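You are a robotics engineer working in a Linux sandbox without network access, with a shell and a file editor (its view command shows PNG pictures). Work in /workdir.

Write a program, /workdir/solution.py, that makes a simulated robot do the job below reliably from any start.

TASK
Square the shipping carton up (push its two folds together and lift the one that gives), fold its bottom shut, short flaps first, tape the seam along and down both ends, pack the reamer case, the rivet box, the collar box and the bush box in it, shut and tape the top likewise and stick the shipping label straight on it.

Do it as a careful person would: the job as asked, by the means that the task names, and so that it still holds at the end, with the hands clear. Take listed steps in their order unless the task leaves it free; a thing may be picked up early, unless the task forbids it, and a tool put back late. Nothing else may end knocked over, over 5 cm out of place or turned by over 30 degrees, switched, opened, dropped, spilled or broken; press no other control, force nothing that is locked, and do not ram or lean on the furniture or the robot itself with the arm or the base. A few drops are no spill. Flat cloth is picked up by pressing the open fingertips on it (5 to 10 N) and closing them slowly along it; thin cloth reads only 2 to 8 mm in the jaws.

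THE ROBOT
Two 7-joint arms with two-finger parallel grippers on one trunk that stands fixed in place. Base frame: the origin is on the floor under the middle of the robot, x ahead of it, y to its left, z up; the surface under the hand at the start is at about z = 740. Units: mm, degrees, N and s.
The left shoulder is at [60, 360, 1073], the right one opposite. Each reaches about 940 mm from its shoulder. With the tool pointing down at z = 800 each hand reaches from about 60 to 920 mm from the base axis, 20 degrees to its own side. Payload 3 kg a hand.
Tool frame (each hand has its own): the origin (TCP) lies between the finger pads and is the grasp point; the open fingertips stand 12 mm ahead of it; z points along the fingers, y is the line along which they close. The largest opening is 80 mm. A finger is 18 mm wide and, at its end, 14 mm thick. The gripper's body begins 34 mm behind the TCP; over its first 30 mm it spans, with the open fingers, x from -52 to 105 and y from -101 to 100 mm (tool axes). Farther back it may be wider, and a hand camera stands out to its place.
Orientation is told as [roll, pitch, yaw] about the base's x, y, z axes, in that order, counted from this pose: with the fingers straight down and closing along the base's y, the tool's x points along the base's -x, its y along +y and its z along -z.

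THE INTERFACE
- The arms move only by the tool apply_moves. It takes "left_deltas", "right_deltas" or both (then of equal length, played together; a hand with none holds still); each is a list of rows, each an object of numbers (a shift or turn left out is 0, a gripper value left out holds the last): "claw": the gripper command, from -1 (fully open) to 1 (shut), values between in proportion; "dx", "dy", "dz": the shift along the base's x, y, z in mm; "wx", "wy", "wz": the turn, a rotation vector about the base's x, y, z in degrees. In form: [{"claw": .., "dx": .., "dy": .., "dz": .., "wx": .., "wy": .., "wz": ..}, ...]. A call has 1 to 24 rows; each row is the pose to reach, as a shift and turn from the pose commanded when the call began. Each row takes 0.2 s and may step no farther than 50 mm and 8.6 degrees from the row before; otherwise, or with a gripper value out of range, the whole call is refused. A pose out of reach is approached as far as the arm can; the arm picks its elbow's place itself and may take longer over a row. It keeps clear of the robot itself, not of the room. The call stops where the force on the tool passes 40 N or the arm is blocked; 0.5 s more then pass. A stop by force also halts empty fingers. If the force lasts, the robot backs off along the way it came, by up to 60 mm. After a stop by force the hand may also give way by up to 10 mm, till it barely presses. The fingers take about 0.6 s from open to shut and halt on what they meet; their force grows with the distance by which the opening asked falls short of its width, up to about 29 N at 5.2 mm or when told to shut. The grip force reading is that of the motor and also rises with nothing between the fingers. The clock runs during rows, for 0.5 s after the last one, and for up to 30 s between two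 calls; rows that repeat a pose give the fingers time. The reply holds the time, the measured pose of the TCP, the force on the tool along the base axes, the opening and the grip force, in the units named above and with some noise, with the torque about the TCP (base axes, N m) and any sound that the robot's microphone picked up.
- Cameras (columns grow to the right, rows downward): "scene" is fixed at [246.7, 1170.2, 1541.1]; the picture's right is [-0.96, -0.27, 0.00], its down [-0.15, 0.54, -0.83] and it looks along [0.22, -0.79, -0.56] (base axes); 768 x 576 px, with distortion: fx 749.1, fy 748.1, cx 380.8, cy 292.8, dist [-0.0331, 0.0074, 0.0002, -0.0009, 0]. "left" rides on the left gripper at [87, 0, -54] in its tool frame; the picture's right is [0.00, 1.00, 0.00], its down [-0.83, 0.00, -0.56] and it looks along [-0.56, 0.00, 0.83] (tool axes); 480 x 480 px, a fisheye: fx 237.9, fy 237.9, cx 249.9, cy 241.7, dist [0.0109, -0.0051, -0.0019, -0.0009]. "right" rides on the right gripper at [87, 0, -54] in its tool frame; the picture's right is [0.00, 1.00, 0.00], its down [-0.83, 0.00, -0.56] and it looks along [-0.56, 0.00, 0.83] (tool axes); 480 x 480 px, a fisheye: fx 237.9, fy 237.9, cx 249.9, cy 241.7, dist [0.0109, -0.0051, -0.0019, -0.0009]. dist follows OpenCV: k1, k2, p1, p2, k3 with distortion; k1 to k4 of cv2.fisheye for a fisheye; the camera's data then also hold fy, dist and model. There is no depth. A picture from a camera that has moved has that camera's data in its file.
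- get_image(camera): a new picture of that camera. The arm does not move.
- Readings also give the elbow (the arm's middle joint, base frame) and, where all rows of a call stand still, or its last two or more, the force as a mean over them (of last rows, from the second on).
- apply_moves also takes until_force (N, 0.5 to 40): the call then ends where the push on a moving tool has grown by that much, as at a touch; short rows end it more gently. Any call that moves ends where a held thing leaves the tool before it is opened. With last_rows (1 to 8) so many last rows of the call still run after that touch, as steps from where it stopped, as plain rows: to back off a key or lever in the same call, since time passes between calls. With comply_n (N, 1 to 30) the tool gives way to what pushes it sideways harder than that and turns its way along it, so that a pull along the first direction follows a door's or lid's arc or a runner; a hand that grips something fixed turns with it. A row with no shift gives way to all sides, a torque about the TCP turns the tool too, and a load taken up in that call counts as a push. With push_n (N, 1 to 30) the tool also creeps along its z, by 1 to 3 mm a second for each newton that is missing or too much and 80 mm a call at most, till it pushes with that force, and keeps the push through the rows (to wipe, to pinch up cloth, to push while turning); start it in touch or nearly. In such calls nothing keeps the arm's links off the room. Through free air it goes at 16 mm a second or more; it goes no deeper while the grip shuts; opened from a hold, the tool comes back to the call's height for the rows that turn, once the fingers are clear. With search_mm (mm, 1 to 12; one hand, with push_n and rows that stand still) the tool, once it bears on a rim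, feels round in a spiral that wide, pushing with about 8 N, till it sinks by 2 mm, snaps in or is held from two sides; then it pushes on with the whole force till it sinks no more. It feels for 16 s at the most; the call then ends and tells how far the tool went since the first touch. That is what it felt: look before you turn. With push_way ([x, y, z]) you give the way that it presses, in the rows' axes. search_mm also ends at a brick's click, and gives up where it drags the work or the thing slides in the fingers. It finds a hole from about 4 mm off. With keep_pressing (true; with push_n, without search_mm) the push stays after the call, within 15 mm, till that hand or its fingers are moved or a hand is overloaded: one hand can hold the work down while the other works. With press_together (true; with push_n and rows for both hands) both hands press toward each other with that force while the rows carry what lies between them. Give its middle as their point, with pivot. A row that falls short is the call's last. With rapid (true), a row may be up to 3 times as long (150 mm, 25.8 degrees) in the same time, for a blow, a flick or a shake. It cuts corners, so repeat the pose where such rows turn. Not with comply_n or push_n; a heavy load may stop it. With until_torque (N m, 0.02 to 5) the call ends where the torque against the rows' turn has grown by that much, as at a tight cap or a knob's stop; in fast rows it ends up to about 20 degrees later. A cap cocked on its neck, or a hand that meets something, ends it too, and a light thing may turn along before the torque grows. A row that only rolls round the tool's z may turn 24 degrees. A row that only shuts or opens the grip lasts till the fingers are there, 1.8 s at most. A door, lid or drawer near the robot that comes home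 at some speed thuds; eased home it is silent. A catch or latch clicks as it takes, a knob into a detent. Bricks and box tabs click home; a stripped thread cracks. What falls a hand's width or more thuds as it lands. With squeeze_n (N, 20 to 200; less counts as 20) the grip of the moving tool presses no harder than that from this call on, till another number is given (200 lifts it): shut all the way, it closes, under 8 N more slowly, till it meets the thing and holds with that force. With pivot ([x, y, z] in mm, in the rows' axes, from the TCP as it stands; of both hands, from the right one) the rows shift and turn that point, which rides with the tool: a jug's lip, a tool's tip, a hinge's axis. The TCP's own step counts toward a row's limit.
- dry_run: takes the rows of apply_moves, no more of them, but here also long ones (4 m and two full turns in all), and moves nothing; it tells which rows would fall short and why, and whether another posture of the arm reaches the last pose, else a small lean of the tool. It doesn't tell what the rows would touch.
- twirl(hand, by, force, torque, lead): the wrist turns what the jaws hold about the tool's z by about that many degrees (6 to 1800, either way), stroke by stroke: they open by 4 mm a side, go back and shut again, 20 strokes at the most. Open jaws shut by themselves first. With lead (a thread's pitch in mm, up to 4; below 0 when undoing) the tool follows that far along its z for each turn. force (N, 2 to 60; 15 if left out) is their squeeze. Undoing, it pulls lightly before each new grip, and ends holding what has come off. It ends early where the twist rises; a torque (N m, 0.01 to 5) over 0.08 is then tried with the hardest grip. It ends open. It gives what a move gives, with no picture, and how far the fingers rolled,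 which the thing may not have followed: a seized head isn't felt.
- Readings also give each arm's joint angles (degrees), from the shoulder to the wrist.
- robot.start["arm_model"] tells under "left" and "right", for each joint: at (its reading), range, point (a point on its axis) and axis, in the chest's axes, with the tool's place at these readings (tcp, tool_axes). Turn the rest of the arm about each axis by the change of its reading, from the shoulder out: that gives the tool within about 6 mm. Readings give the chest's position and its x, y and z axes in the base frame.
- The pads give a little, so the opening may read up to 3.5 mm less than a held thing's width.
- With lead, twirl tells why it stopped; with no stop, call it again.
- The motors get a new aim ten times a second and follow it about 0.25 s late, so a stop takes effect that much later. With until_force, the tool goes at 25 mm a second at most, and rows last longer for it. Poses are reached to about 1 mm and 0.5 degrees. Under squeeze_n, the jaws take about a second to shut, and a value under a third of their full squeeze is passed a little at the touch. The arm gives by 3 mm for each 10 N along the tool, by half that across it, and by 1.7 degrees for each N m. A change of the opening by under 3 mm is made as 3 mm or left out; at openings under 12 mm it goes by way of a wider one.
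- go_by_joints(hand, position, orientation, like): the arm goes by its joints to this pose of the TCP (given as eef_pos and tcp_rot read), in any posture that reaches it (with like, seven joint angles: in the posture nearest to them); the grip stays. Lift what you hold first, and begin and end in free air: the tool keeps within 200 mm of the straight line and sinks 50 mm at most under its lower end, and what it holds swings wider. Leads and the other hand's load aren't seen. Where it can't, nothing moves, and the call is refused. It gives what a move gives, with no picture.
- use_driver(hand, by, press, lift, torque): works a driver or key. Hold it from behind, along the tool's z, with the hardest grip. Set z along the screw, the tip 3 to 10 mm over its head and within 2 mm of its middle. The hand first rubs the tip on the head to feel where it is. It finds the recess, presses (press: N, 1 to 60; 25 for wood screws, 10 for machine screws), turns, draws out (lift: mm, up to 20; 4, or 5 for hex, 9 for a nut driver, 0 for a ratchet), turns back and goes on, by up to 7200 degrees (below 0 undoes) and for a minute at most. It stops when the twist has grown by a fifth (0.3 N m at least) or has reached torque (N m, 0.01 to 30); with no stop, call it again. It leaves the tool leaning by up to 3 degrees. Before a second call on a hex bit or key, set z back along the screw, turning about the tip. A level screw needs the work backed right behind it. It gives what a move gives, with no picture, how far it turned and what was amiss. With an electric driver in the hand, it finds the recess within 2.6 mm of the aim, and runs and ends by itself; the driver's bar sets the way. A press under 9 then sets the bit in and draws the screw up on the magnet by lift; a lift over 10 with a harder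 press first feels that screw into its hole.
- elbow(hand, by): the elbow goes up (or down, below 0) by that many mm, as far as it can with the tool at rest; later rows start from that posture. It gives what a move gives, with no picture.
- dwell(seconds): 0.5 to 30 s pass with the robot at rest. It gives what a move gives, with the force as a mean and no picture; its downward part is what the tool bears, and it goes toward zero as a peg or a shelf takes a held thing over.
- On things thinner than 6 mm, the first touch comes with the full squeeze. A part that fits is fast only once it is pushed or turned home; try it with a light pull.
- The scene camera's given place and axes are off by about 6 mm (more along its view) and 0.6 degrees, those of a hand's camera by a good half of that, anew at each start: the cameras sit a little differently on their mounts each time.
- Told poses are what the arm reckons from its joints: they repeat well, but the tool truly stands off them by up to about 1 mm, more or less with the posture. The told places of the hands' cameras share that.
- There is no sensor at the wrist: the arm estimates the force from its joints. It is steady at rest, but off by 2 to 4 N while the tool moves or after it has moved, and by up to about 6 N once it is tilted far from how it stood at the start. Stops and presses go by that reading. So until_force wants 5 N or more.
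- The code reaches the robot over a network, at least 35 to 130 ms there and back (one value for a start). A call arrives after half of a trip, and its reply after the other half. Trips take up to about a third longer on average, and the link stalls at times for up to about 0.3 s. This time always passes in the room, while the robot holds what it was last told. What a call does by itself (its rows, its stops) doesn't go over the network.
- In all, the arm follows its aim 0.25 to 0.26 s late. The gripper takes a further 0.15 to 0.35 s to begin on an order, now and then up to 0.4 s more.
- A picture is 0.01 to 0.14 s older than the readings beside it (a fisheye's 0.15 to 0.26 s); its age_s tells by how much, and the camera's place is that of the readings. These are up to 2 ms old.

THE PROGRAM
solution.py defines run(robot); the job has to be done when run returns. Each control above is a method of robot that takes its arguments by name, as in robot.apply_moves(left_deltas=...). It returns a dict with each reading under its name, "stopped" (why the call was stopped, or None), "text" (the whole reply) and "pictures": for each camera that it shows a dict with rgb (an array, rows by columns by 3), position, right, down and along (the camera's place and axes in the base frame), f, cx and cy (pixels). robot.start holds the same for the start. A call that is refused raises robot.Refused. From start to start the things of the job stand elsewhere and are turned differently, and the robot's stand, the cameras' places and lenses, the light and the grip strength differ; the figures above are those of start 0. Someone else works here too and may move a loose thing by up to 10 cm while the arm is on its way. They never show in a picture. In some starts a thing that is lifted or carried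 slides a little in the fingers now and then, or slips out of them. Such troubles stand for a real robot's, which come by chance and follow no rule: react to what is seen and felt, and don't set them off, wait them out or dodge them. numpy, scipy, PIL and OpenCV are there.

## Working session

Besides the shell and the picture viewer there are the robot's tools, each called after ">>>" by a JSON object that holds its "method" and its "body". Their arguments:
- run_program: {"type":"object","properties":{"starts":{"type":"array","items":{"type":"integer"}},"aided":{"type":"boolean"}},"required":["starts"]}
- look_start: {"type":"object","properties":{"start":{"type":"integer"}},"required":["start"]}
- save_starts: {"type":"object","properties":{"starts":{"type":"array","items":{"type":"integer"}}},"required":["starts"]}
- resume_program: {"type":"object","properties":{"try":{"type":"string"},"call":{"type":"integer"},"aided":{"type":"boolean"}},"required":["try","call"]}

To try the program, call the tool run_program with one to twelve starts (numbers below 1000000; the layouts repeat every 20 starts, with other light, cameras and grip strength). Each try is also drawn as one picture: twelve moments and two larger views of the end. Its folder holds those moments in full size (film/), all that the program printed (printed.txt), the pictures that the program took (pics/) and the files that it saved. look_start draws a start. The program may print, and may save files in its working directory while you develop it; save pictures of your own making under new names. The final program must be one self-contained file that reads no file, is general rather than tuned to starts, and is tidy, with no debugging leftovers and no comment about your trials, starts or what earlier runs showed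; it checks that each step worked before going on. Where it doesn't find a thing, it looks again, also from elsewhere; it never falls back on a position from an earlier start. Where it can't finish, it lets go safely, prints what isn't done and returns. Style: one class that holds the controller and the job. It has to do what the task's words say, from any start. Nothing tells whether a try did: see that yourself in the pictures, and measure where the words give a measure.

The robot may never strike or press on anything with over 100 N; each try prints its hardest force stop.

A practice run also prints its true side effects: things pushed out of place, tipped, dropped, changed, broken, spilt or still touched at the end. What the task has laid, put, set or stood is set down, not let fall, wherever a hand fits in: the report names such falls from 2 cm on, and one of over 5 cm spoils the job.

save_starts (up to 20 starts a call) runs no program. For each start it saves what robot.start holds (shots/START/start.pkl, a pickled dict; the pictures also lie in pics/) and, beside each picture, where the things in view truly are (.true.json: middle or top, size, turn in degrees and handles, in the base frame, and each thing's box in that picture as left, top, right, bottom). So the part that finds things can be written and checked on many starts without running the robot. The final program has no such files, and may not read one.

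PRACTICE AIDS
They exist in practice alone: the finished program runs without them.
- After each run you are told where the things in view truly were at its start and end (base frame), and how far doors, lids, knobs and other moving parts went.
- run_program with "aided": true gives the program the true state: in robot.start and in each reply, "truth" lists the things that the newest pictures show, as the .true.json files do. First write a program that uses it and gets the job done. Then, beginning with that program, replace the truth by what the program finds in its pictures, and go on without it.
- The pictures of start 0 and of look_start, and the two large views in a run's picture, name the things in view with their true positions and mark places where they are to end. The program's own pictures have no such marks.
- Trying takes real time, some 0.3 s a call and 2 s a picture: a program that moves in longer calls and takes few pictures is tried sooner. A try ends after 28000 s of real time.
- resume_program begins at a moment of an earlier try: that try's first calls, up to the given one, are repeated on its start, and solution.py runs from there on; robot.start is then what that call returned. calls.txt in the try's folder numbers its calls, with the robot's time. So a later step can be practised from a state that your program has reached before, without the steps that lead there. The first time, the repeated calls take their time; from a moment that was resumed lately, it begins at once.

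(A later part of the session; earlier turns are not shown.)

View /tmp/a.png

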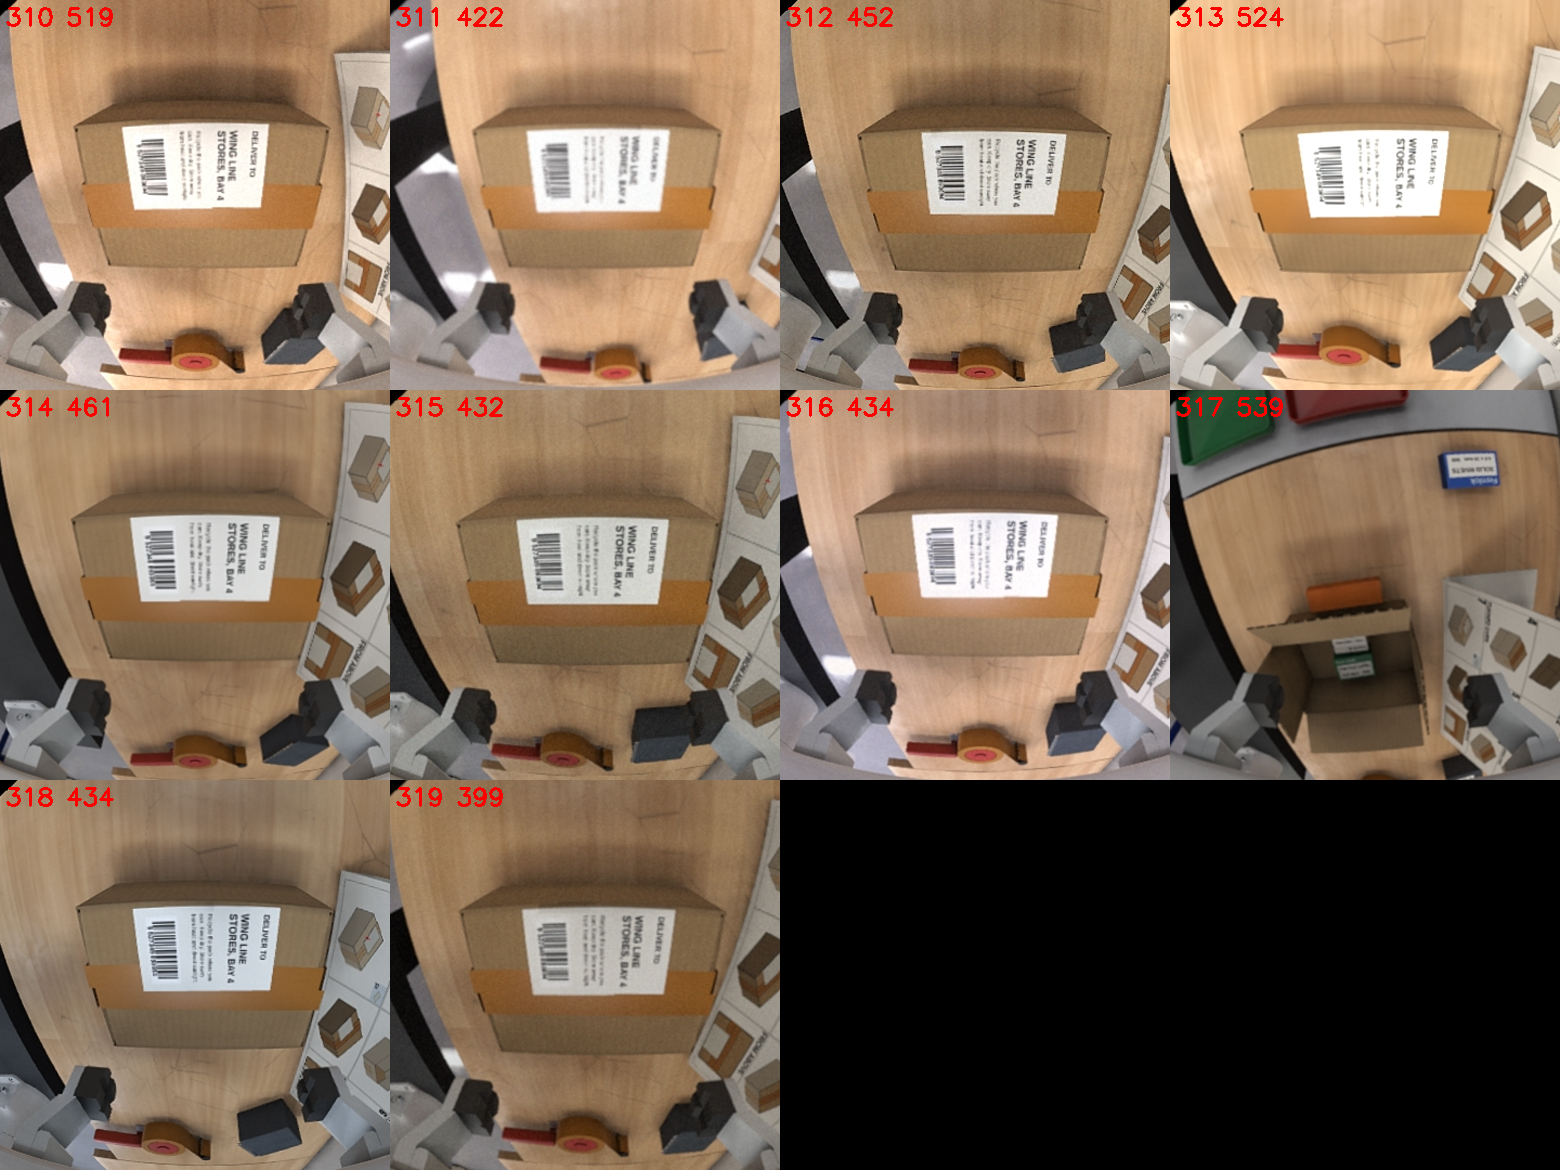

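```bash
cd /workdir; sed -n 1,330p solution.py
```

```text
"""Make up a shipping carton, pack four boxes in it, tape it shut and label it.

Poses are 4 x 4 matrices in the base frame (mm, degrees). The frame of the standing carton
lies in the middle of its walls, with x along the seam, away from the robot, and z up.
"""
import contextlib
import functools
import itertools
import math
import re
from types import SimpleNamespace

import cv2
import numpy as np
from scipy.optimize import least_squares
from scipy.spatial.transform import Rotation

X, Y, Z = np.eye(3)
TABLE = 740.0
DOWN = np.diag([-1.0, 1.0, -1.0])
HANDS = ("left", "right")
SIDE = {"left": 1, "right": -1}


def sin(degrees):
    return math.sin(math.radians(degrees))


def cos(degrees):
    return math.cos(math.radians(degrees))


def wrap(angle, period=360.0, middle=0.0):
    return (angle - middle + period / 2) % period - period / 2 + middle


def rot(axis, degrees):
    return Rotation.from_rotvec(np.asarray(axis, float) * degrees, degrees=True).as_matrix()


def frame(origin=(0, 0, 0), axes=np.eye(3)):
    pose = np.eye(4)
    pose[:3, :3], pose[:3, 3] = axes, origin
    return pose


def level(x, y, z, yaw=0.0):
    return frame((x, y, z), rot(Z, yaw))


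def shift(x, y, z):
    return frame((x, y, z))


def turn(axis, degrees):
    return frame(axes=rot(axis, degrees))


def place(pose, points):
    return np.asarray(points, float) @ pose[:3, :3].T + pose[:3, 3]


def yaw_of(pose):
    return math.degrees(math.atan2(pose[1, 0], pose[0, 0]))


def tool(point, along, x):
    """Tool pose with the TCP at point, the fingers along a direction and the camera toward x."""
    z, x = np.asarray(along, float), np.asarray(x, float)
    return frame(point, np.stack([x, np.cross(z, x), z], 1))


def leaning(outward, lean, tip):
    """Tool that leans outward, camera on that side, with its fingertips' inner edge at tip."""
    outward = np.asarray(outward, float)
    x, z = outward * cos(lean) - Z * sin(lean), -outward * sin(lean) - Z * cos(lean)
    return tool(np.asarray(tip, float) - 12 * z - 9 * x, z, x)


def gap(start, end):
    """Shift and rotation vector from one pose to another."""
    turning = Rotation.from_matrix(end[:3, :3] @ start[:3, :3].T).as_rotvec(degrees=True)
    return end[:3, 3] - start[:3, 3], turning


def apart(start, end):
    return tuple(np.linalg.norm(part) for part in gap(start, end))


def blend(start, end, share):
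    step, turning = gap(start, end)
    return frame(start[:3, 3] + share * step, rot(turning, share) @ start[:3, :3])


def rows_between(starts, goals, mm, deg):
    """Rows of poses, by hand, that lead to the goals in even steps of at most mm and deg."""
    sizes = [apart(starts[hand], goal) for hand, goal in goals.items()]
    count = max(1, math.ceil(max(max(far / mm, angle / deg) for far, angle in sizes) - 1e-6))
    return [{hand: blend(starts[hand], goal, (k + 1) / count) for hand, goal in goals.items()} for k in range(count)]


def raised(poses, height):
    return [shift(0, 0, height) @ pose for pose in poses]


def descent(pose):
    return [shift(0, 0, height) @ pose for height in range(0, 101, 20)]


def rim(outline, count=6):
    """Points spread along the edges of an outline."""
    edges = np.roll(outline, -1, 0) - outline
    return np.concatenate([outline + edges * k / count for k in range(count)])


def clearance(points, outlines):
    """Least distance of points from convex outlines, seen from above; below zero inside one."""
    least = np.inf
    for outline in outlines:
        corners = outline[:, :2]
        edges = np.roll(corners, -1, 0) - corners
        offsets = points[:, None, :2] - corners
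        along = np.clip((offsets * edges).sum(2) / ((edges ** 2).sum(1) + 1e-9), 0, 1)
        distance = np.linalg.norm(offsets - along[..., None] * edges, axis=2).min(1)
        inside = np.ptp(1 * (edges[:, 0] * offsets[..., 1] > edges[:, 1] * offsets[..., 0]), axis=1) == 0
        least = np.where(inside, -distance, distance).min(initial=least)
    return least


def rectangle(pose, x0, x1, y0, y1):
    return place(pose, [(x0, y0, 0), (x1, y0, 0), (x1, y1, 0), (x0, y1, 0)])


BOXES = {
    "rivet box": (85, 55, 36),
    "collar box": (70, 50, 36),
    "bush box": (60, 45, 34),
    "reamer case": (125, 40, 24),
}
COLOURS = {"rivet box": "blue", "collar box": "green", "bush box": "pale", "reamer case": "orange"}
PACKED = {  # grip on the box; place of the TCP, side of the camera and pitch in the carton's frame
    "bush box": ((0, 17), (0, 14, 1), -Y, 6),
    "collar box": ((0, 17), (0, -14, 1), Y, 6),
    "reamer case": ((1, 0), (8, -27, 31), -X, 0),
    "rivet box": ((1, -6), (8, 27, 36), -X, 0),
}
WALLS = ((Y, 78, 108, 52), (-Y, 78, 108, 52), (X, 108, 78, 47), (-X, 108, 78, 47))  # side, distance, half width, top
OPEN, SPREAD, FOLDED, CLOSED = (0, 0, 0, 0), (-49, -49, 0, 0), (48, 48, 85, 85), (90, 90, 90, 90)  # flap angles
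OUTLOOKS = ((560, 330, 1150, 25, -100), (470, 230, 1200, 15, 0), (400, 380, 1130, 15, -40), (620, 190, 1150, 20, 40))
GUN_OUTLOOKS = ((650, 230, 1180, 15, -90), (380, 230, 1180, 15, -40), (470, 230, 1200, 15, 0))
HAND_BODY = [(105, 15, -48), (20, 101, -34), (-20, 101, -34), (-52, 15, -46),
             (-52, -15, -46), (-20, -101, -34), (20, -101, -34), (105, -15, -48)]
LEFT_HAND_SWEEP = [(-103, 0, 0), (-103, 180, 0), (-18, 272, 0), (18, 272, 0), (118, 205, 0), (118, 0, 0)]
ELBOW_UP, ELBOW_OUT = [0, -20, 0, 140, 0, 60, -50], [-45, 40, 60, 125, -90, 35, -20]  # joint angles
GUN_GRIP = 58  # in the gun's frame, which lies mid-handle with x toward the roll
GUN_ROLL = (131, 25, 0)
GUN_OUTLINE = np.array([(-60, 0, 0), (77, -30, 0), (248, -46, 0), (248, 30, 0), (187, 80, 0), (77, 80, 0)])
PLATE = np.array([(49, 15), (49, -37), (153, -37), (235, 37)])  # the gun's side plate, seen from outside
PLATE_EDGE = np.array([(4, -4), (4, 4), (-2, 4), (-16, -6)])  # steps inward from its corners
GUN_HOLD = tool((GUN_GRIP - 236, 34, 0), -Z, -X)  # the tool, seen from the roller
CAMERA = tool((87, 0, -54), (-sin(34), 0, cos(34)), Y)  # in the frame of its tool


# -------------------------------------------------------------------- pictures

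def fisheye(lens, local):
    """Pixels of points given in a camera's frame."""
    off_axis = np.hypot(local[..., 0], local[..., 1]) + 1e-9
    angle = np.arctan2(off_axis, local[..., 2])
    bent = angle * np.polyval([*lens["dist"][::-1], 1], np.minimum(angle, 1.2) ** 2) / off_axis
    return local[..., :2] * bent[..., None] * (lens["f"], lens["fy"]) + (lens["cx"], lens["cy"])


def pixels(view, points):
    return fisheye(view.lens, (np.asarray(points, float) - view.pose[:3, 3]) @ view.pose[:3, :3])


def read(image, where):
    """Values of an image at pixels of any shape; zero outside it."""
    flat = np.asarray(where, np.float32).reshape(-1, 2)
    padded = np.resize(flat, (len(flat) // 512 + 1, 512, 2))
    values = cv2.remap(image, padded, None, cv2.INTER_LINEAR).reshape(-1, *image.shape[2:])
    return values[:len(flat)].reshape(*np.shape(where)[:-1], *image.shape[2:])


def ground(x0, x1, y0, y1, step, z=TABLE):
    """Grid of points on a level plane; rows go along x, columns along y."""
    x, y = np.meshgrid(np.arange(x0, x1, step), np.arange(y0, y1, step), indexing="ij")
    return np.stack([x, y, np.full(x.shape, z)], -1).astype(float)


def ramp(values, low, high):
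    return np.clip((values - low) / (high - low), 0, 1)


def unhidden(lens, shape, opening):
    """One where a hand's camera sees the room, zero on the hand itself and outside the lens."""
    rows, columns = np.indices(shape)
    across = columns - shape[1] / 2
    mask = (np.hypot(columns - lens["cx"], rows - lens["cy"]) < 256) & (rows < 394 - across ** 2 / 950)
    mask = mask.astype(np.float32)
    for side in (-1, 1):
        finger = [(x, side * (opening / 2 + y), z) for x in (-13, 13)
                  for y, z in ((-2, 14), (15, 14), (-2, -36), (36 - opening / 6, -36), (22, -6))]
        outline = fisheye(lens, place(np.linalg.inv(CAMERA), finger))
        cv2.fillConvexPoly(mask, cv2.convexHull(np.round(outline).astype(np.int32)), 0)
    return mask


def make_view(picture, opening):
    """A hand camera's picture with its pose and its log colours: red/green, green/blue, brightness."""
    told = frame(picture["position"], np.stack([picture[axis] for axis in ("right", "down", "along")], 1))
    lens = {key: picture[key] for key in ("f", "fy", "cx", "cy", "dist")}
    red, green, blue = np.log(picture["rgb"].astype(np.float32) + 4).transpose(2, 0, 1)
    return SimpleNamespace(told=told, pose=told, lens=lens, seen=unhidden(lens, red.shape, opening), slopes={},
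                           colours=np.dstack([red - green, green - blue, (red + green + blue) / 3]))


def wood_colour(view):
    """Colour of the table in a view from above; the card on it is a little greener."""
    colours = read(view.colours, pixels(view, ground(380, 620, -450, 450, 5))).reshape(-1, 3)
    colours = colours[(np.abs(colours[:, :2] - (0.22, 0.3)) < 0.2).all(1)]
    redness = colours[:, 0] - 0.6 * colours[:, 1]
    return np.median(colours[redness > np.percentile(redness, 40)], 0)


def classify(colours):
    """Maps from 0 to 1 of what the pixels show, given their colours relative to the table's."""
    u, v, light = colours.transpose(2, 0, 1)
    cool, red = ramp(-u - v, 0.18, 0.38), ramp(u - v, 0.3, 0.5)
    blue, green = ramp(-v, 0.38, 0.5), np.minimum(ramp(-u, 0.25, 0.4), ramp(v, -0.2, -0.1))
    orange = np.minimum(ramp(u, 0.12, 0.26), ramp(v, 0.03, 0.15))
    thing, pale = np.maximum.reduce([cool, red, orange]), cool * (1 - np.maximum(blue, green))
    greener = cv2.GaussianBlur(0.6 * v - u, (0, 0), 1)
    return {"thing": thing, "red": red, "blue": blue, "green": green, "orange": orange, "pale": pale,
            "white": pale * ramp(light, -0.6, 0), "dark": ramp(-light, 0.5, 1),
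            "card": (1 - thing) * ramp(greener, 0.006, 0.03), "wood": (1 - thing) * ramp(-greener, -0.03, -0.006)}


def lookup(values, window, step):
    return lambda points: read(values, (points[..., ::-1] - (window[2], window[0])) / step)


def chart(views, kinds, heights, window, step=2.0, closed=1):
    """Map over the table: +0.5 where the views show one of the kinds at all heights, -0.5 where not."""
    grid = ground(*window, step)
    total = weight = 1e-6
    for view in views:
        image = np.minimum(sum(view.kinds[kind] for kind in kinds), 1) - 0.5
        image = cv2.morphologyEx(image, cv2.MORPH_CLOSE, np.ones((closed, closed)))
        where = [pixels(view, grid + height * Z) for height in heights]
        share = (np.min([read(view.seen, spots) for spots in where], 0)
                 * (300 / np.linalg.norm(grid - view.pose[:3, 3], axis=2)) ** 4)
        total = total + share * np.min([read(image, spots) for spots in where], 0)
        weight = weight + share
    return lookup(cv2.GaussianBlur((total / (weight + 1e-3)).astype(np.float32), (0, 0), 1.2), window, step)


def covered(outlines, window, step=3.0):
    """Map over the table that is one inside the outlines."""
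    values = np.zeros(ground(*window, step).shape[:2], np.float32)
    for outline in outlines:
        cv2.fillConvexPoly(values, np.int32((outline[:, 1::-1] - (window[2], window[0])) / step + 0.5), 1)
    return lookup(values, window, step)


def laid(trials, points):
    """Points of a pattern, laid out at each trial of x, y and yaw."""
    pattern = np.asarray(points, float).view(complex)[:, 0]
    spots = (trials[:, :1] + 1j * trials[:, 1:2]) + np.exp(1j * np.radians(trials[:, 2:3])) * pattern
    return spots[..., None].view(float)


def border(x0, x1, y0, y1, grown=0.0, spacing=12):
    """Points along the sides of a rectangle, moved outward by grown."""
    xs, ys = (np.linspace(a + 4, b - 4, round((b - a) / spacing) + 1) for a, b in ((x0, x1), (y0, y1)))
    return np.array([(x, y) for x in xs for y in (y0 - grown, y1 + grown)]
                    + [(x, y) for y in ys for x in (x0 - grown, x1 + grown)])


def circle(x, y, radius):
    return np.array([(x + radius * cos(angle), y + radius * sin(angle)) for angle in range(0, 360, 15)])


def search(score, start, reach, step, rounds=4):
    """The best trial and its score on a grid round start, refined in rounds."""
    best, reach, step = (np.array(values, float) for values in (start, reach, step))
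    for _ in range(rounds):
        axes = [middle + size * np.arange(-count, count + 1)
                for middle, size, count in zip(best, step, np.ceil(reach / step - 1e-6))]
        trials = np.stack(np.meshgrid(*axes), -1).reshape(-1, len(best))
        scores = np.concatenate([score(part) for part in np.array_split(trials, len(trials) // 2000 + 1)])
        best, reach, step = trials[scores.argmax()], 1.2 * step * (reach > 0), step / 2.5
    return best, scores.max()


def match(terms, window, yaw, yaw_reach, step=5, yaw_step=10, rounds=4):
    """Best x, y, yaw in a window for terms of weight, chart and pattern, and the score there."""
    def score(trials):
        return sum(weight * values(laid(trials, pattern)).mean(1) for weight, values, pattern in terms)

    x0, x1, y0, y1 = window
    return search(score, ((x0 + x1) / 2, (y0 + y1) / 2, yaw), ((x1 - x0) / 2, (y1 - y0) / 2, yaw_reach),
                  (step, step, yaw_step), rounds)


def around(point, reach):
    return np.array([point[0] - reach, point[0] + reach, point[1] - reach, point[1] + reach])


def widened(window, margin):
    return np.add(window, (-margin, margin, -margin, margin))


def features(view):
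    """Rays to the marks that a view shows on the table, their looks and whether they lie on wood."""
    grid = ground(200, 950, -650, 650, 1.25, TABLE + 10)
    where = pixels(view, grid)
    grey = read(view.colours[..., 2], where)
    grey = 128 + 220 * (cv2.GaussianBlur(grey, (0, 0), 0.8) - cv2.GaussianBlur(grey, (0, 0), 12))
    usable = (read(view.seen, where) > 0.99) & (np.linalg.norm(grid - view.pose[:3, 3], axis=2) < 750)
    keys, looks = cv2.SIFT_create(2500, contrastThreshold=0.01).detectAndCompute(
        np.clip(grey, 0, 255).astype(np.uint8), cv2.erode(usable.astype(np.uint8), np.ones((9, 9))))
    spots = np.array([key.pt for key in keys])
    rays = (read(grid.astype(np.float32), spots) - view.pose[:3, 3]) @ view.pose[:3, :3]
    wood = read(cv2.blur(read(view.kinds["wood"], where), (21, 21)), spots) > 0.8
    return rays / np.linalg.norm(rays, axis=1, keepdims=True), looks, wood


def meet(first, first_rays, second, second_rays):
```

```bash
cd /workdir; sed -n 330,680p solution.py
```

```text
def meet(first, first_rays, second, second_rays):
    """By how many pixels the rays from two camera poses miss each other, and at what height."""
    a, b = first_rays @ first[:3, :3].T, second_rays @ second[:3, :3].T
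    normal, base = np.cross(a, b), second[:3, 3] - first[:3, 3]
    size = np.linalg.norm(normal, axis=1) + 1e-9
    along_a, along_b = ((np.cross(base, ray) * normal).sum(1) / size ** 2 for ray in (b, a))
    return 240 * (normal @ base) / size / np.hypot(along_a, along_b), first[2, 3] + along_a * a[:, 2]


def true_mounts(views):
    """Small corrections of the cameras' told poses that make their views agree with each other."""
    pairs = []
    for (one, marks), (other, others) in itertools.combinations([(view, features(view)) for view in views], 2):
        a, b = np.array([(best.queryIdx, best.trainIdx) for best, second
                         in cv2.BFMatcher().knnMatch(marks[1], others[1], 2)
                         if best.distance < 0.85 * second.distance], int).reshape(-1, 2).T
        miss, height = meet(one.told, marks[0][a], other.told, others[0][b])
        fits = (np.abs(miss) < 8) & (np.abs(height - TABLE - 35) < 65)
        pairs.append((one, marks[0][a[fits]], other, others[0][b[fits]], marks[2][a[fits]]))

    def mounts(values):
        return {hand: frame(3 * part[:3], rot(part[3:], 0.35)) for hand, part in zip(HANDS, values.reshape(2, 6))}

    def misfit(values):
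        mount, parts = mounts(values), [1.5 * values]
        for one, rays, other, others, wood in pairs:
            miss, height = meet(one.told @ mount[one.hand], rays, other.told @ mount[other.hand], others)
            parts += [miss, 0.25 * (height[wood] - TABLE)]
        return np.concatenate(parts)

    values = np.zeros(12)
    for scale in (2, 0.8, 0.4):
        values = least_squares(misfit, values, loss="cauchy", f_scale=scale).x
    return mounts(values)


def locate_box(views, name, window, size, taken):
    """Pose of the top of a box that lies with the given size, and how well it fits, up to 1."""
    length, width, height = size
    outline, colour = (-length / 2, length / 2, -width / 2, width / 2), COLOURS[name]
    area, heights = widened(window, 80), (1, height)
    step = 3 if window[1] - window[0] > 300 else 1.5
    own, thing = (chart(views, kinds, heights, area, step, 5) for kinds in ({"pale", colour}, ["thing"]))
    edge, core = border(*outline, -3), border(*outline, -10, 20)
    terms = [(0.6, own, edge), (0.4, own, core), (-1, thing, border(*outline, 3)), (-1, covered(taken, area), core)]
    if colour != "pale":
        terms.append((0.3, chart(views, [colour], heights[1:], area, step), edge))
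    (x, y, yaw), score = match(terms, window, 0, 85)
    return level(x, y, TABLE + height, yaw), score


def locate_gun(views, window):
    """Pose of the tape gun and how well it fits. Turned over, it shows its side plate instead of its hub."""
    area = widened(window, 250)
    handle, low_handle, hub = (chart(views, ["red"], heights, area) for heights in ((22, 36), (14, 28), (58,)))
    plate = chart(views, ["pale"], [57], area)
    right_way = [(0.5, handle, border(-60, 60, -11, 11, -3)), (-0.5, handle, border(-60, 60, -11, 11, 3)),
                 (0.5, hub, circle(*GUN_ROLL[:2], 33)), (-0.5, hub, circle(*GUN_ROLL[:2], 41))]
    turned_over = [(0.5, low_handle, border(-60, 35, -11, 11, -3)), (-0.5, low_handle, border(-60, 35, -11, 11, 3)),
                   *((0.5 * side, plate, rim(PLATE + side * PLATE_EDGE)) for side in (1, -1))]
    found = []
    for terms, height, roll in ((right_way, 29, 0), (turned_over, 21, 180)):
        (x, y, yaw), score = match(terms, window, 0, 178, 7, 5, 5)
        found.append((level(x, y, TABLE + height, yaw) @ turn(X, roll), score))
    return max(found, key=lambda option: option[1])


def locate_tilted_gun(views, window):
    """Pose of the tape gun however it has come to rest on the table, and how well it fits."""
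    def ring(radius, z):
        return np.insert(circle(*GUN_ROLL[:2], radius)[::3], 2, z, 1)

    axis = np.outer(np.arange(-54, 31, 14), X)
    beside = np.concatenate([axis[::2] + off for off in (24 * Y, -24 * Y, 32 * Z, -32 * Z)] + [np.outer((-70, -80), X)])
    plates = {side: np.insert(rim((PLATE + 2 * side * PLATE_EDGE) * (1, -1), 2), 2, -29, 1) for side in (1, -1)}
    terms = [(1, "red", axis, 0), (-0.7, "red", beside, 0), (1, "orange", ring(46, 0), 0),
             (1, "red", ring(28, 29), 1), (-1, "red", ring(47, 29), 1),
             (0.5, "pale", plates[1], -1), (-0.5, "pale", plates[-1], -1)]  # the last figure tells which side shows it
    hull = np.concatenate([ring(55, 29), ring(55, -29), [(-60, 0, 0), (245, -44, 25), (245, -44, -25)]])

    def score(origins, axes):
        total = 0
        for view, (weight, kind, pattern, side) in itertools.product(views, terms):
            where = pixels(view, origins[:, None] + np.einsum("nij,kj->nki", axes, pattern))
            facing = ramp(side * ((view.pose[:3, 3] - origins) * axes[:, :, 2]).sum(1), 30, 80) if side else 1
            total += weight * facing * (read(view.kinds[kind], where) * read(view.seen, where)).mean(1)
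        return total / len(views) - np.abs(origins[:, 2] + (axes[:, 2] @ hull.T).min(1) - TABLE) / 100

    space = np.concatenate([ground(*window, 10, TABLE + height).reshape(-1, 3) for height in range(15, 260, 10)])
    redness = sum(read(view.kinds["red"] * view.seen, pixels(view, space)) for view in views)
    chance = np.random.default_rng(0)
    origins = np.repeat(space[np.argsort(-redness)[:500]], 60, 0)
    axes = Rotation.random(len(origins), random_state=chance).as_matrix()
    for spread in np.geomspace(14, 1.5, 14):
        best = np.repeat(np.argsort(-score(origins, axes))[:round(spread ** 2)], round(4000 / spread ** 2))
        steps = chance.normal(0, spread, (len(best), 6)) * chance.random((len(best), 1))
        origins = origins[best] + steps[:, :3]
        axes = axes[best] @ Rotation.from_rotvec(steps[:, 3:] * (5, 1, 1), degrees=True).as_matrix()
    scores = score(origins, axes)
    return frame(origins[scores.argmax()], axes[scores.argmax()]), scores.max()


def held_at(view, hand_pose):
    """Where along its handle the fingers hold the gun, and how far the handle lies from their camera.

    The handle's end comes into view if it has slid, and it looks the wider the nearer it is.
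    """
    def red(points):
        return read(view.kinds["red"], pixels(view, place(hand_pose, points)))

    camera = place(np.linalg.inv(hand_pose), view.pose[:3, 3])
    band = red(camera + ground(-0.25, 0.26, -0.8, 0.8, 0.005, 1)) > 0.9
    width = sum(np.cumsum(half - 0.3, 1).argmax(1) + 1 for half in (band[:, 160:], band[:, 159::-1])) * 0.005
    xs = np.arange(103)
    back = np.array([[(x, y, 13 * np.sign(87 - x)) for y in (-6, 0, 6)] for x in xs])
    bare = (red(back).max(1) < 0.3) & (pixels(view, place(hand_pose, back[:, 1]))[:, 1] > 3)
    return xs[bare][0] - 62 if bare.any() else GUN_GRIP, 22 / max(0.2, np.percentile(width, (35, 45, 55, 65)).mean())


def locate_label(views, window, height=75, feeder=0.3):
    """Pose of the label at a height; on its feeder, x points away from the end that stands out."""
    area = widened(window, 110)
    white, dark = (chart(views, [kind], [height], area, 1.5) for kind in ("white", "dark"))
    terms = [(0.8, white, border(-57, 57, -38, 38, -3)), (-0.8, white, border(-57, 57, -38, 38, 3)),
             (feeder, dark, border(-33, 85, -60, 60, -7))]
    (x, y, yaw), score = match(terms, window, 0, 80, 5, 8)
    return level(x, y, TABLE + height, yaw), score


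def locate_label_end(view, expected):
    """Pose of a label that is still held by one end, from the part that lies on the carton."""
    window = around(expected[:, 3], 36)
    white = chart([view], ["white"], [expected[2, 3] - TABLE], widened(window, 80), 1)
    inner, outer = (border(-10, 57, -38, 38, grown, 6) for grown in (-2.5, 2.5))
    terms = [(0.8, white, inner[inner[:, 0] > -7]), (-0.8, white, outer[outer[:, 0] > -7])]
    (x, y, yaw), score = match(terms, window, yaw_of(expected), 36, 3, 4)
    return level(x, y, expected[2, 3], yaw), score


def locate_flat(views, window):
    """Pose of the flat carton; the dark slots between its flaps tell which way round it lies."""
    area = widened(window, 230)
    card, dark = chart(views, ["card"], [7], area, 2.5), chart(views, ["dark"], [10], area, 2.5)
    terms = [(0.5 * side, card, border(-180, 180, -126, 126, -side * grown, 25))
             for side in (-1, 1) for grown in (4, 12)]
    (x, y, yaw), score = match(terms, window, -90, 88, 10, 5, 5)
    slots = [(x, y) for x in range(-34, -25, 2) for y in range(-120, 121, 8) if abs(y) > 58]
    yaw += 180 * dark(laid(np.array([(x, y, yaw), (x, y, yaw + 180)]), slots)).mean(1).argmax()
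    return level(x, y, TABLE, yaw) @ shift(-75, 0, 0), score


def locate_leaflet(views, window):
    """Middle of the line on which the leaning leaflet stands."""
    base, face = (chart(views, ["thing"], [height], widened(window, 260), 3) for height in (0, 40))
    along, ends = np.linspace(-200, 200, 21), np.array([-1, 1])
    terms = [(0.6, base, [(5, y) for y in along]), (-0.6, base, [(-5, y) for y in along]),
             (0.2, face, [(29, y) for y in 204 * ends]), (-0.2, face, [(22, y) for y in 217 * ends]),
             (0.2, base, [(6, y) for y in 204 * ends]), (-0.2, base, [(4, y) for y in 217 * ends])]
    (x, y, yaw), score = match(terms, window, 0, 24, 6, 2)
    return level(x, y, TABLE, yaw), score


def table_edges(views, leaflet):
    """The x of the table's near edge and the y of its left edge."""
    grid = ground(120, leaflet[0, 3] - 30, -400, 750, 4)
    top = chart(views, ["thing"], [0], (100, 900, -420, 770), 4)(grid[..., :2]) < 0
    near = np.argmax(np.cumsum(0.5 - top[:, :180].mean(1))) + 1
    left = np.argmax(np.cumsum(top[near:].mean(0) - 0.5))
    return grid[near, 0, 0], grid[0, left, 1]


def eye(point, tilt, yaw):
    """Tool pose with the camera at point, tilted from straight down toward the direction yaw."""
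    axes = rot(Z, yaw) @ rot(Y, 34 - tilt) @ DOWN
    return frame(np.asarray(point, float) - axes @ CAMERA[:3, 3], axes)


def carton_panels(foot, flaps, shear=0.0):
    """Corners of the four walls, down to foot, and of their upper flaps, folded in by the given angles."""
    walls, leaves = [], []
    for (outward, distance, half, hinge), angle in zip(WALLS, flaps):
        across, top = np.cross(Z, outward), distance * outward + hinge * Z
        low, tip = distance * outward + foot * Z, top + 75 * (cos(angle) * Z - sin(angle) * outward)
        walls.append([top - half * across, low - half * across, low + half * across, top + half * across])
        leaves.append([end + side * (half - 3) * across for end, side in ((top, -1), (tip, -1), (tip, 1), (top, 1))])
    panels = np.array(walls + leaves)
    panels[..., 0] += panels[..., 1] * sin(shear)
    return panels


def in_sight(camera, points, panels):
    """Which points no panel hides from a camera."""
    rays = points - camera
    hidden = np.zeros(len(points), bool)
    for first, second, _, last in panels:
        normal = np.cross(second - first, last - first)
        share = ((first - camera) @ normal) / (rays @ normal + 1e-9)
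        within = (camera + share[:, None] * rays - first) @ np.linalg.pinv([second - first, last - first])
        hidden |= ((np.abs(within - 0.5) < 0.5).all(1) & (share > 0)
                   & ((1 - share) * np.linalg.norm(rays, axis=1) > 9))
    return ~hidden


def edge_points(panels, spacing):
    """Points along the free edges of panels, and the direction of the edge at each."""
    points, ways = [], []
    for start, end in zip(panels[:, :3].reshape(-1, 3), panels[:, 1:].reshape(-1, 3)):
        length = np.linalg.norm(end - start)
        count = max(2, round(length / spacing))
        points.append(start + np.outer((np.arange(count) + 0.5) / count, end - start))
        ways.append(np.tile((end - start) / length, (count, 1)))
    return np.concatenate(points), np.concatenate(ways)


def slopes(view, blur):
    """Steps in colour and brightness across the columns and the rows of a view."""
    image = cv2.GaussianBlur(view.colours * np.float32((2, 2, 1)), (0, 0), blur) * (blur / 3.2)
    return [cv2.Sobel(image, cv2.CV_32F, *order) * view.seen[..., None] for order in ((1, 0), (0, 1))]


def edge_score(views, blur, panels, chosen, spacing=12):
    """Function that tells how well edges show in the views, for trials that shift and turn the panels."""
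    points, ways = edge_points(panels[chosen], spacing)
    middle, parts = panels[:4].mean((0, 1)), []
    for view in views:
        shown = in_sight(view.pose[:3, 3], points, panels) & (read(view.seen, pixels(view, points)) > 0.5)
        along = pixels(view, points[shown] + ways[shown]) - pixels(view, points[shown])
        if blur not in view.slopes:
            view.slopes[blur] = slopes(view, blur)
        parts.append((view, points[shown] - middle * (1, 1, 0), along / np.linalg.norm(along, axis=1, keepdims=True)))

    def score(trials):
        total = 0
        for view, spots, along in parts:
            level_part = laid(trials + (*middle[:2], 0), np.ascontiguousarray(spots[:, :2]))
            where = pixels(view, np.dstack([level_part, np.broadcast_to(spots[:, 2], level_part.shape[:2])]))
            right, down = (read(image, where) for image in view.slopes[blur])
            across = np.linalg.norm(right * along[:, 1:] - down * along[:, :1], axis=2)
            lengthwise = np.linalg.norm(right * along[:, :1] + down * along[:, 1:], axis=2)
            strength = np.maximum(across - lengthwise, 0)
            total = total + (strength / (strength + 0.2)).sum(1)
        return total / (sum(len(spots) for _, spots, _ in parts) + 10)

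    return score


def locate_carton(views, guess, foot, expected, reach=110):
    """Pose, flap angles and shear of the squared carton, and how well its edges show."""
    pose, flaps, shear, still = guess, np.array(expected, float), 0.0, np.zeros((1, 3))

    def score(blur, chosen=slice(None), spacing=12):
        return edge_score(views, blur, place(pose, carton_panels(foot, flaps, shear)), chosen, spacing)

    for blur, far, turned, step in ((3, reach, 4 + reach / 5, 7), (1.5, 8, 3, 2), (0.8, 3, 1.5, 1)):
        (x, y, yaw), fit = search(score(blur, spacing=8 * blur), (0, 0, 0), (far, far, turned),
                                  (step, step, step / 2), 3)
        pose = frame(pose[:3, 3] + (x, y, 0), rot(Z, yaw) @ pose[:3, :3])
        if blur < 1:
            break
        for index in range(4):
            options = expected[index] + np.arange(-24, 25, 3) if blur > 2 else np.arange(-90, 93, 2)
            scores = []
            for flaps[index] in options:
                scores.append(score(blur, [4 + index])(still)[0])
            flaps[index] = options[np.argmax(scores - 0.2 * ramp(np.abs(options - expected[index]), 10, 35))]
        options = shear + np.arange(-4, 5) * blur / 1.5
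        scores = []
        for shear in options:
            scores.append(score(blur)(still)[0])
        shear = options[np.argmax(scores)]
    return pose, flaps, shear, fit


def taped_share(views, carton):
    """Least share of tape seen on the near and far half of the seam and down each end."""
    def taped(view, strip):
        points = place(carton, [[(x, y, z) for y in (-62, -50, -12, -4, 4, 12, 50, 62)] for x, z in strip])
        warmth = read(view.colours, pixels(view, points)) @ (1, 1, 0)
        return np.median(warmth[:, 2:6], 1) - np.median(warmth[:, [0, 1, 6, 7]], 1) > 0.08

    shares = []
    for end in (1, -1):
        facing = max(views, key=lambda view: end * place(np.linalg.inv(carton), view.pose[:3, 3])[0])
        shares.append(taped(facing, [(end * 108, z) for z in range(8, 45, 6)]).mean())
        shares.append(np.any([taped(view, [(end * x, 53) for x in range(5, 100, 10)]) for view in views], 0).mean())
    return min(shares)


def seen_inside(view, carton, name):
    """Area in square millimetres that shows a box's colour within the carton's walls."""
    points = place(carton, ground(-100, 101, -70, 71, 2, 20).reshape(-1, 3))
    patches = ramp(cv2.GaussianBlur(view.kinds[COLOURS[name]] * view.seen, (0, 0), 1.5), 0.6, 0.8)
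    return 4 * read(patches, pixels(view, points)).sum()


def require(condition, complaint):
    if not condition:
        raise RuntimeError(complaint)


class Packer:
    """The controller of both arms and the job that it does. A step that fails raises RuntimeError."""

    def __init__(self, robot):
        self.robot = robot
        self.now = robot.start
        self.aim = {hand: self.pose(hand) for hand in HANDS}
        self.sounds = ""
        self.mount = {hand: np.eye(4) for hand in HANDS}
        self.wood, self.boxes, self.sizes = {}, {}, dict(BOXES)
        self.gun = self.gun_home = self.label = self.carton = self.flaps = self.spot = self.slant = None
        self.near_edge = self.left_edge = self.leaflet = self.flat = None
        self.gun_out = False  # taken from its place and not yet seen back there
        self.labelled = False  # the label has been laid on the carton
        self.tumbled = set()  # what has been let go of and may lie in any way
        self.foot = None  # how far the squared carton reaches below its middle
        self.load = {}  # what a hand holds, as the way to put it down

    # ---------------------------------------------------------------- moving

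    def call(self, name, **arguments):
        reply = getattr(self.robot, name)(**arguments)
        if "left_eef_pos" in reply:
            self.now = reply
        self.sounds += f" {reply.get('heard') or ''}"
        return reply

    def pose(self, hand):
        turned = Rotation.from_euler("xyz", self.now[hand + "_tcp_rot"], degrees=True)
        return frame(self.now[hand + "_eef_pos"], turned.as_matrix() @ DOWN)

    def force(self, hand):
        return np.array(self.now[hand + "_ft_force"])

    def opening(self, hand):
        return self.now[hand + "_opening"]

    def move(self, left=None, right=None, opening=None, mm=40, deg=8, hold=0, **options):
        """Lead the hands through poses, in step. True if an until_force touch ended the move.

        A pose on the way may be missed by a little where it lies at the end of an arm's reach.
        """
        paths = {hand: [path] if isinstance(path, np.ndarray) else list(path)
                 for hand, path in zip(HANDS, (left, right)) if path is not None}
        rows = []
        for index in range(max(map(len, paths.values()))):
            goals = {hand: path[min(index, len(path) - 1)] for hand, path in paths.items()}
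            rows += rows_between(rows[-1] if rows else self.aim, goals, mm, deg)
        rows += rows[-1:] * hold
        for _ in range(20):
            rows[:1] = rows_between(self.aim, rows[0], 49, 8.5)
```

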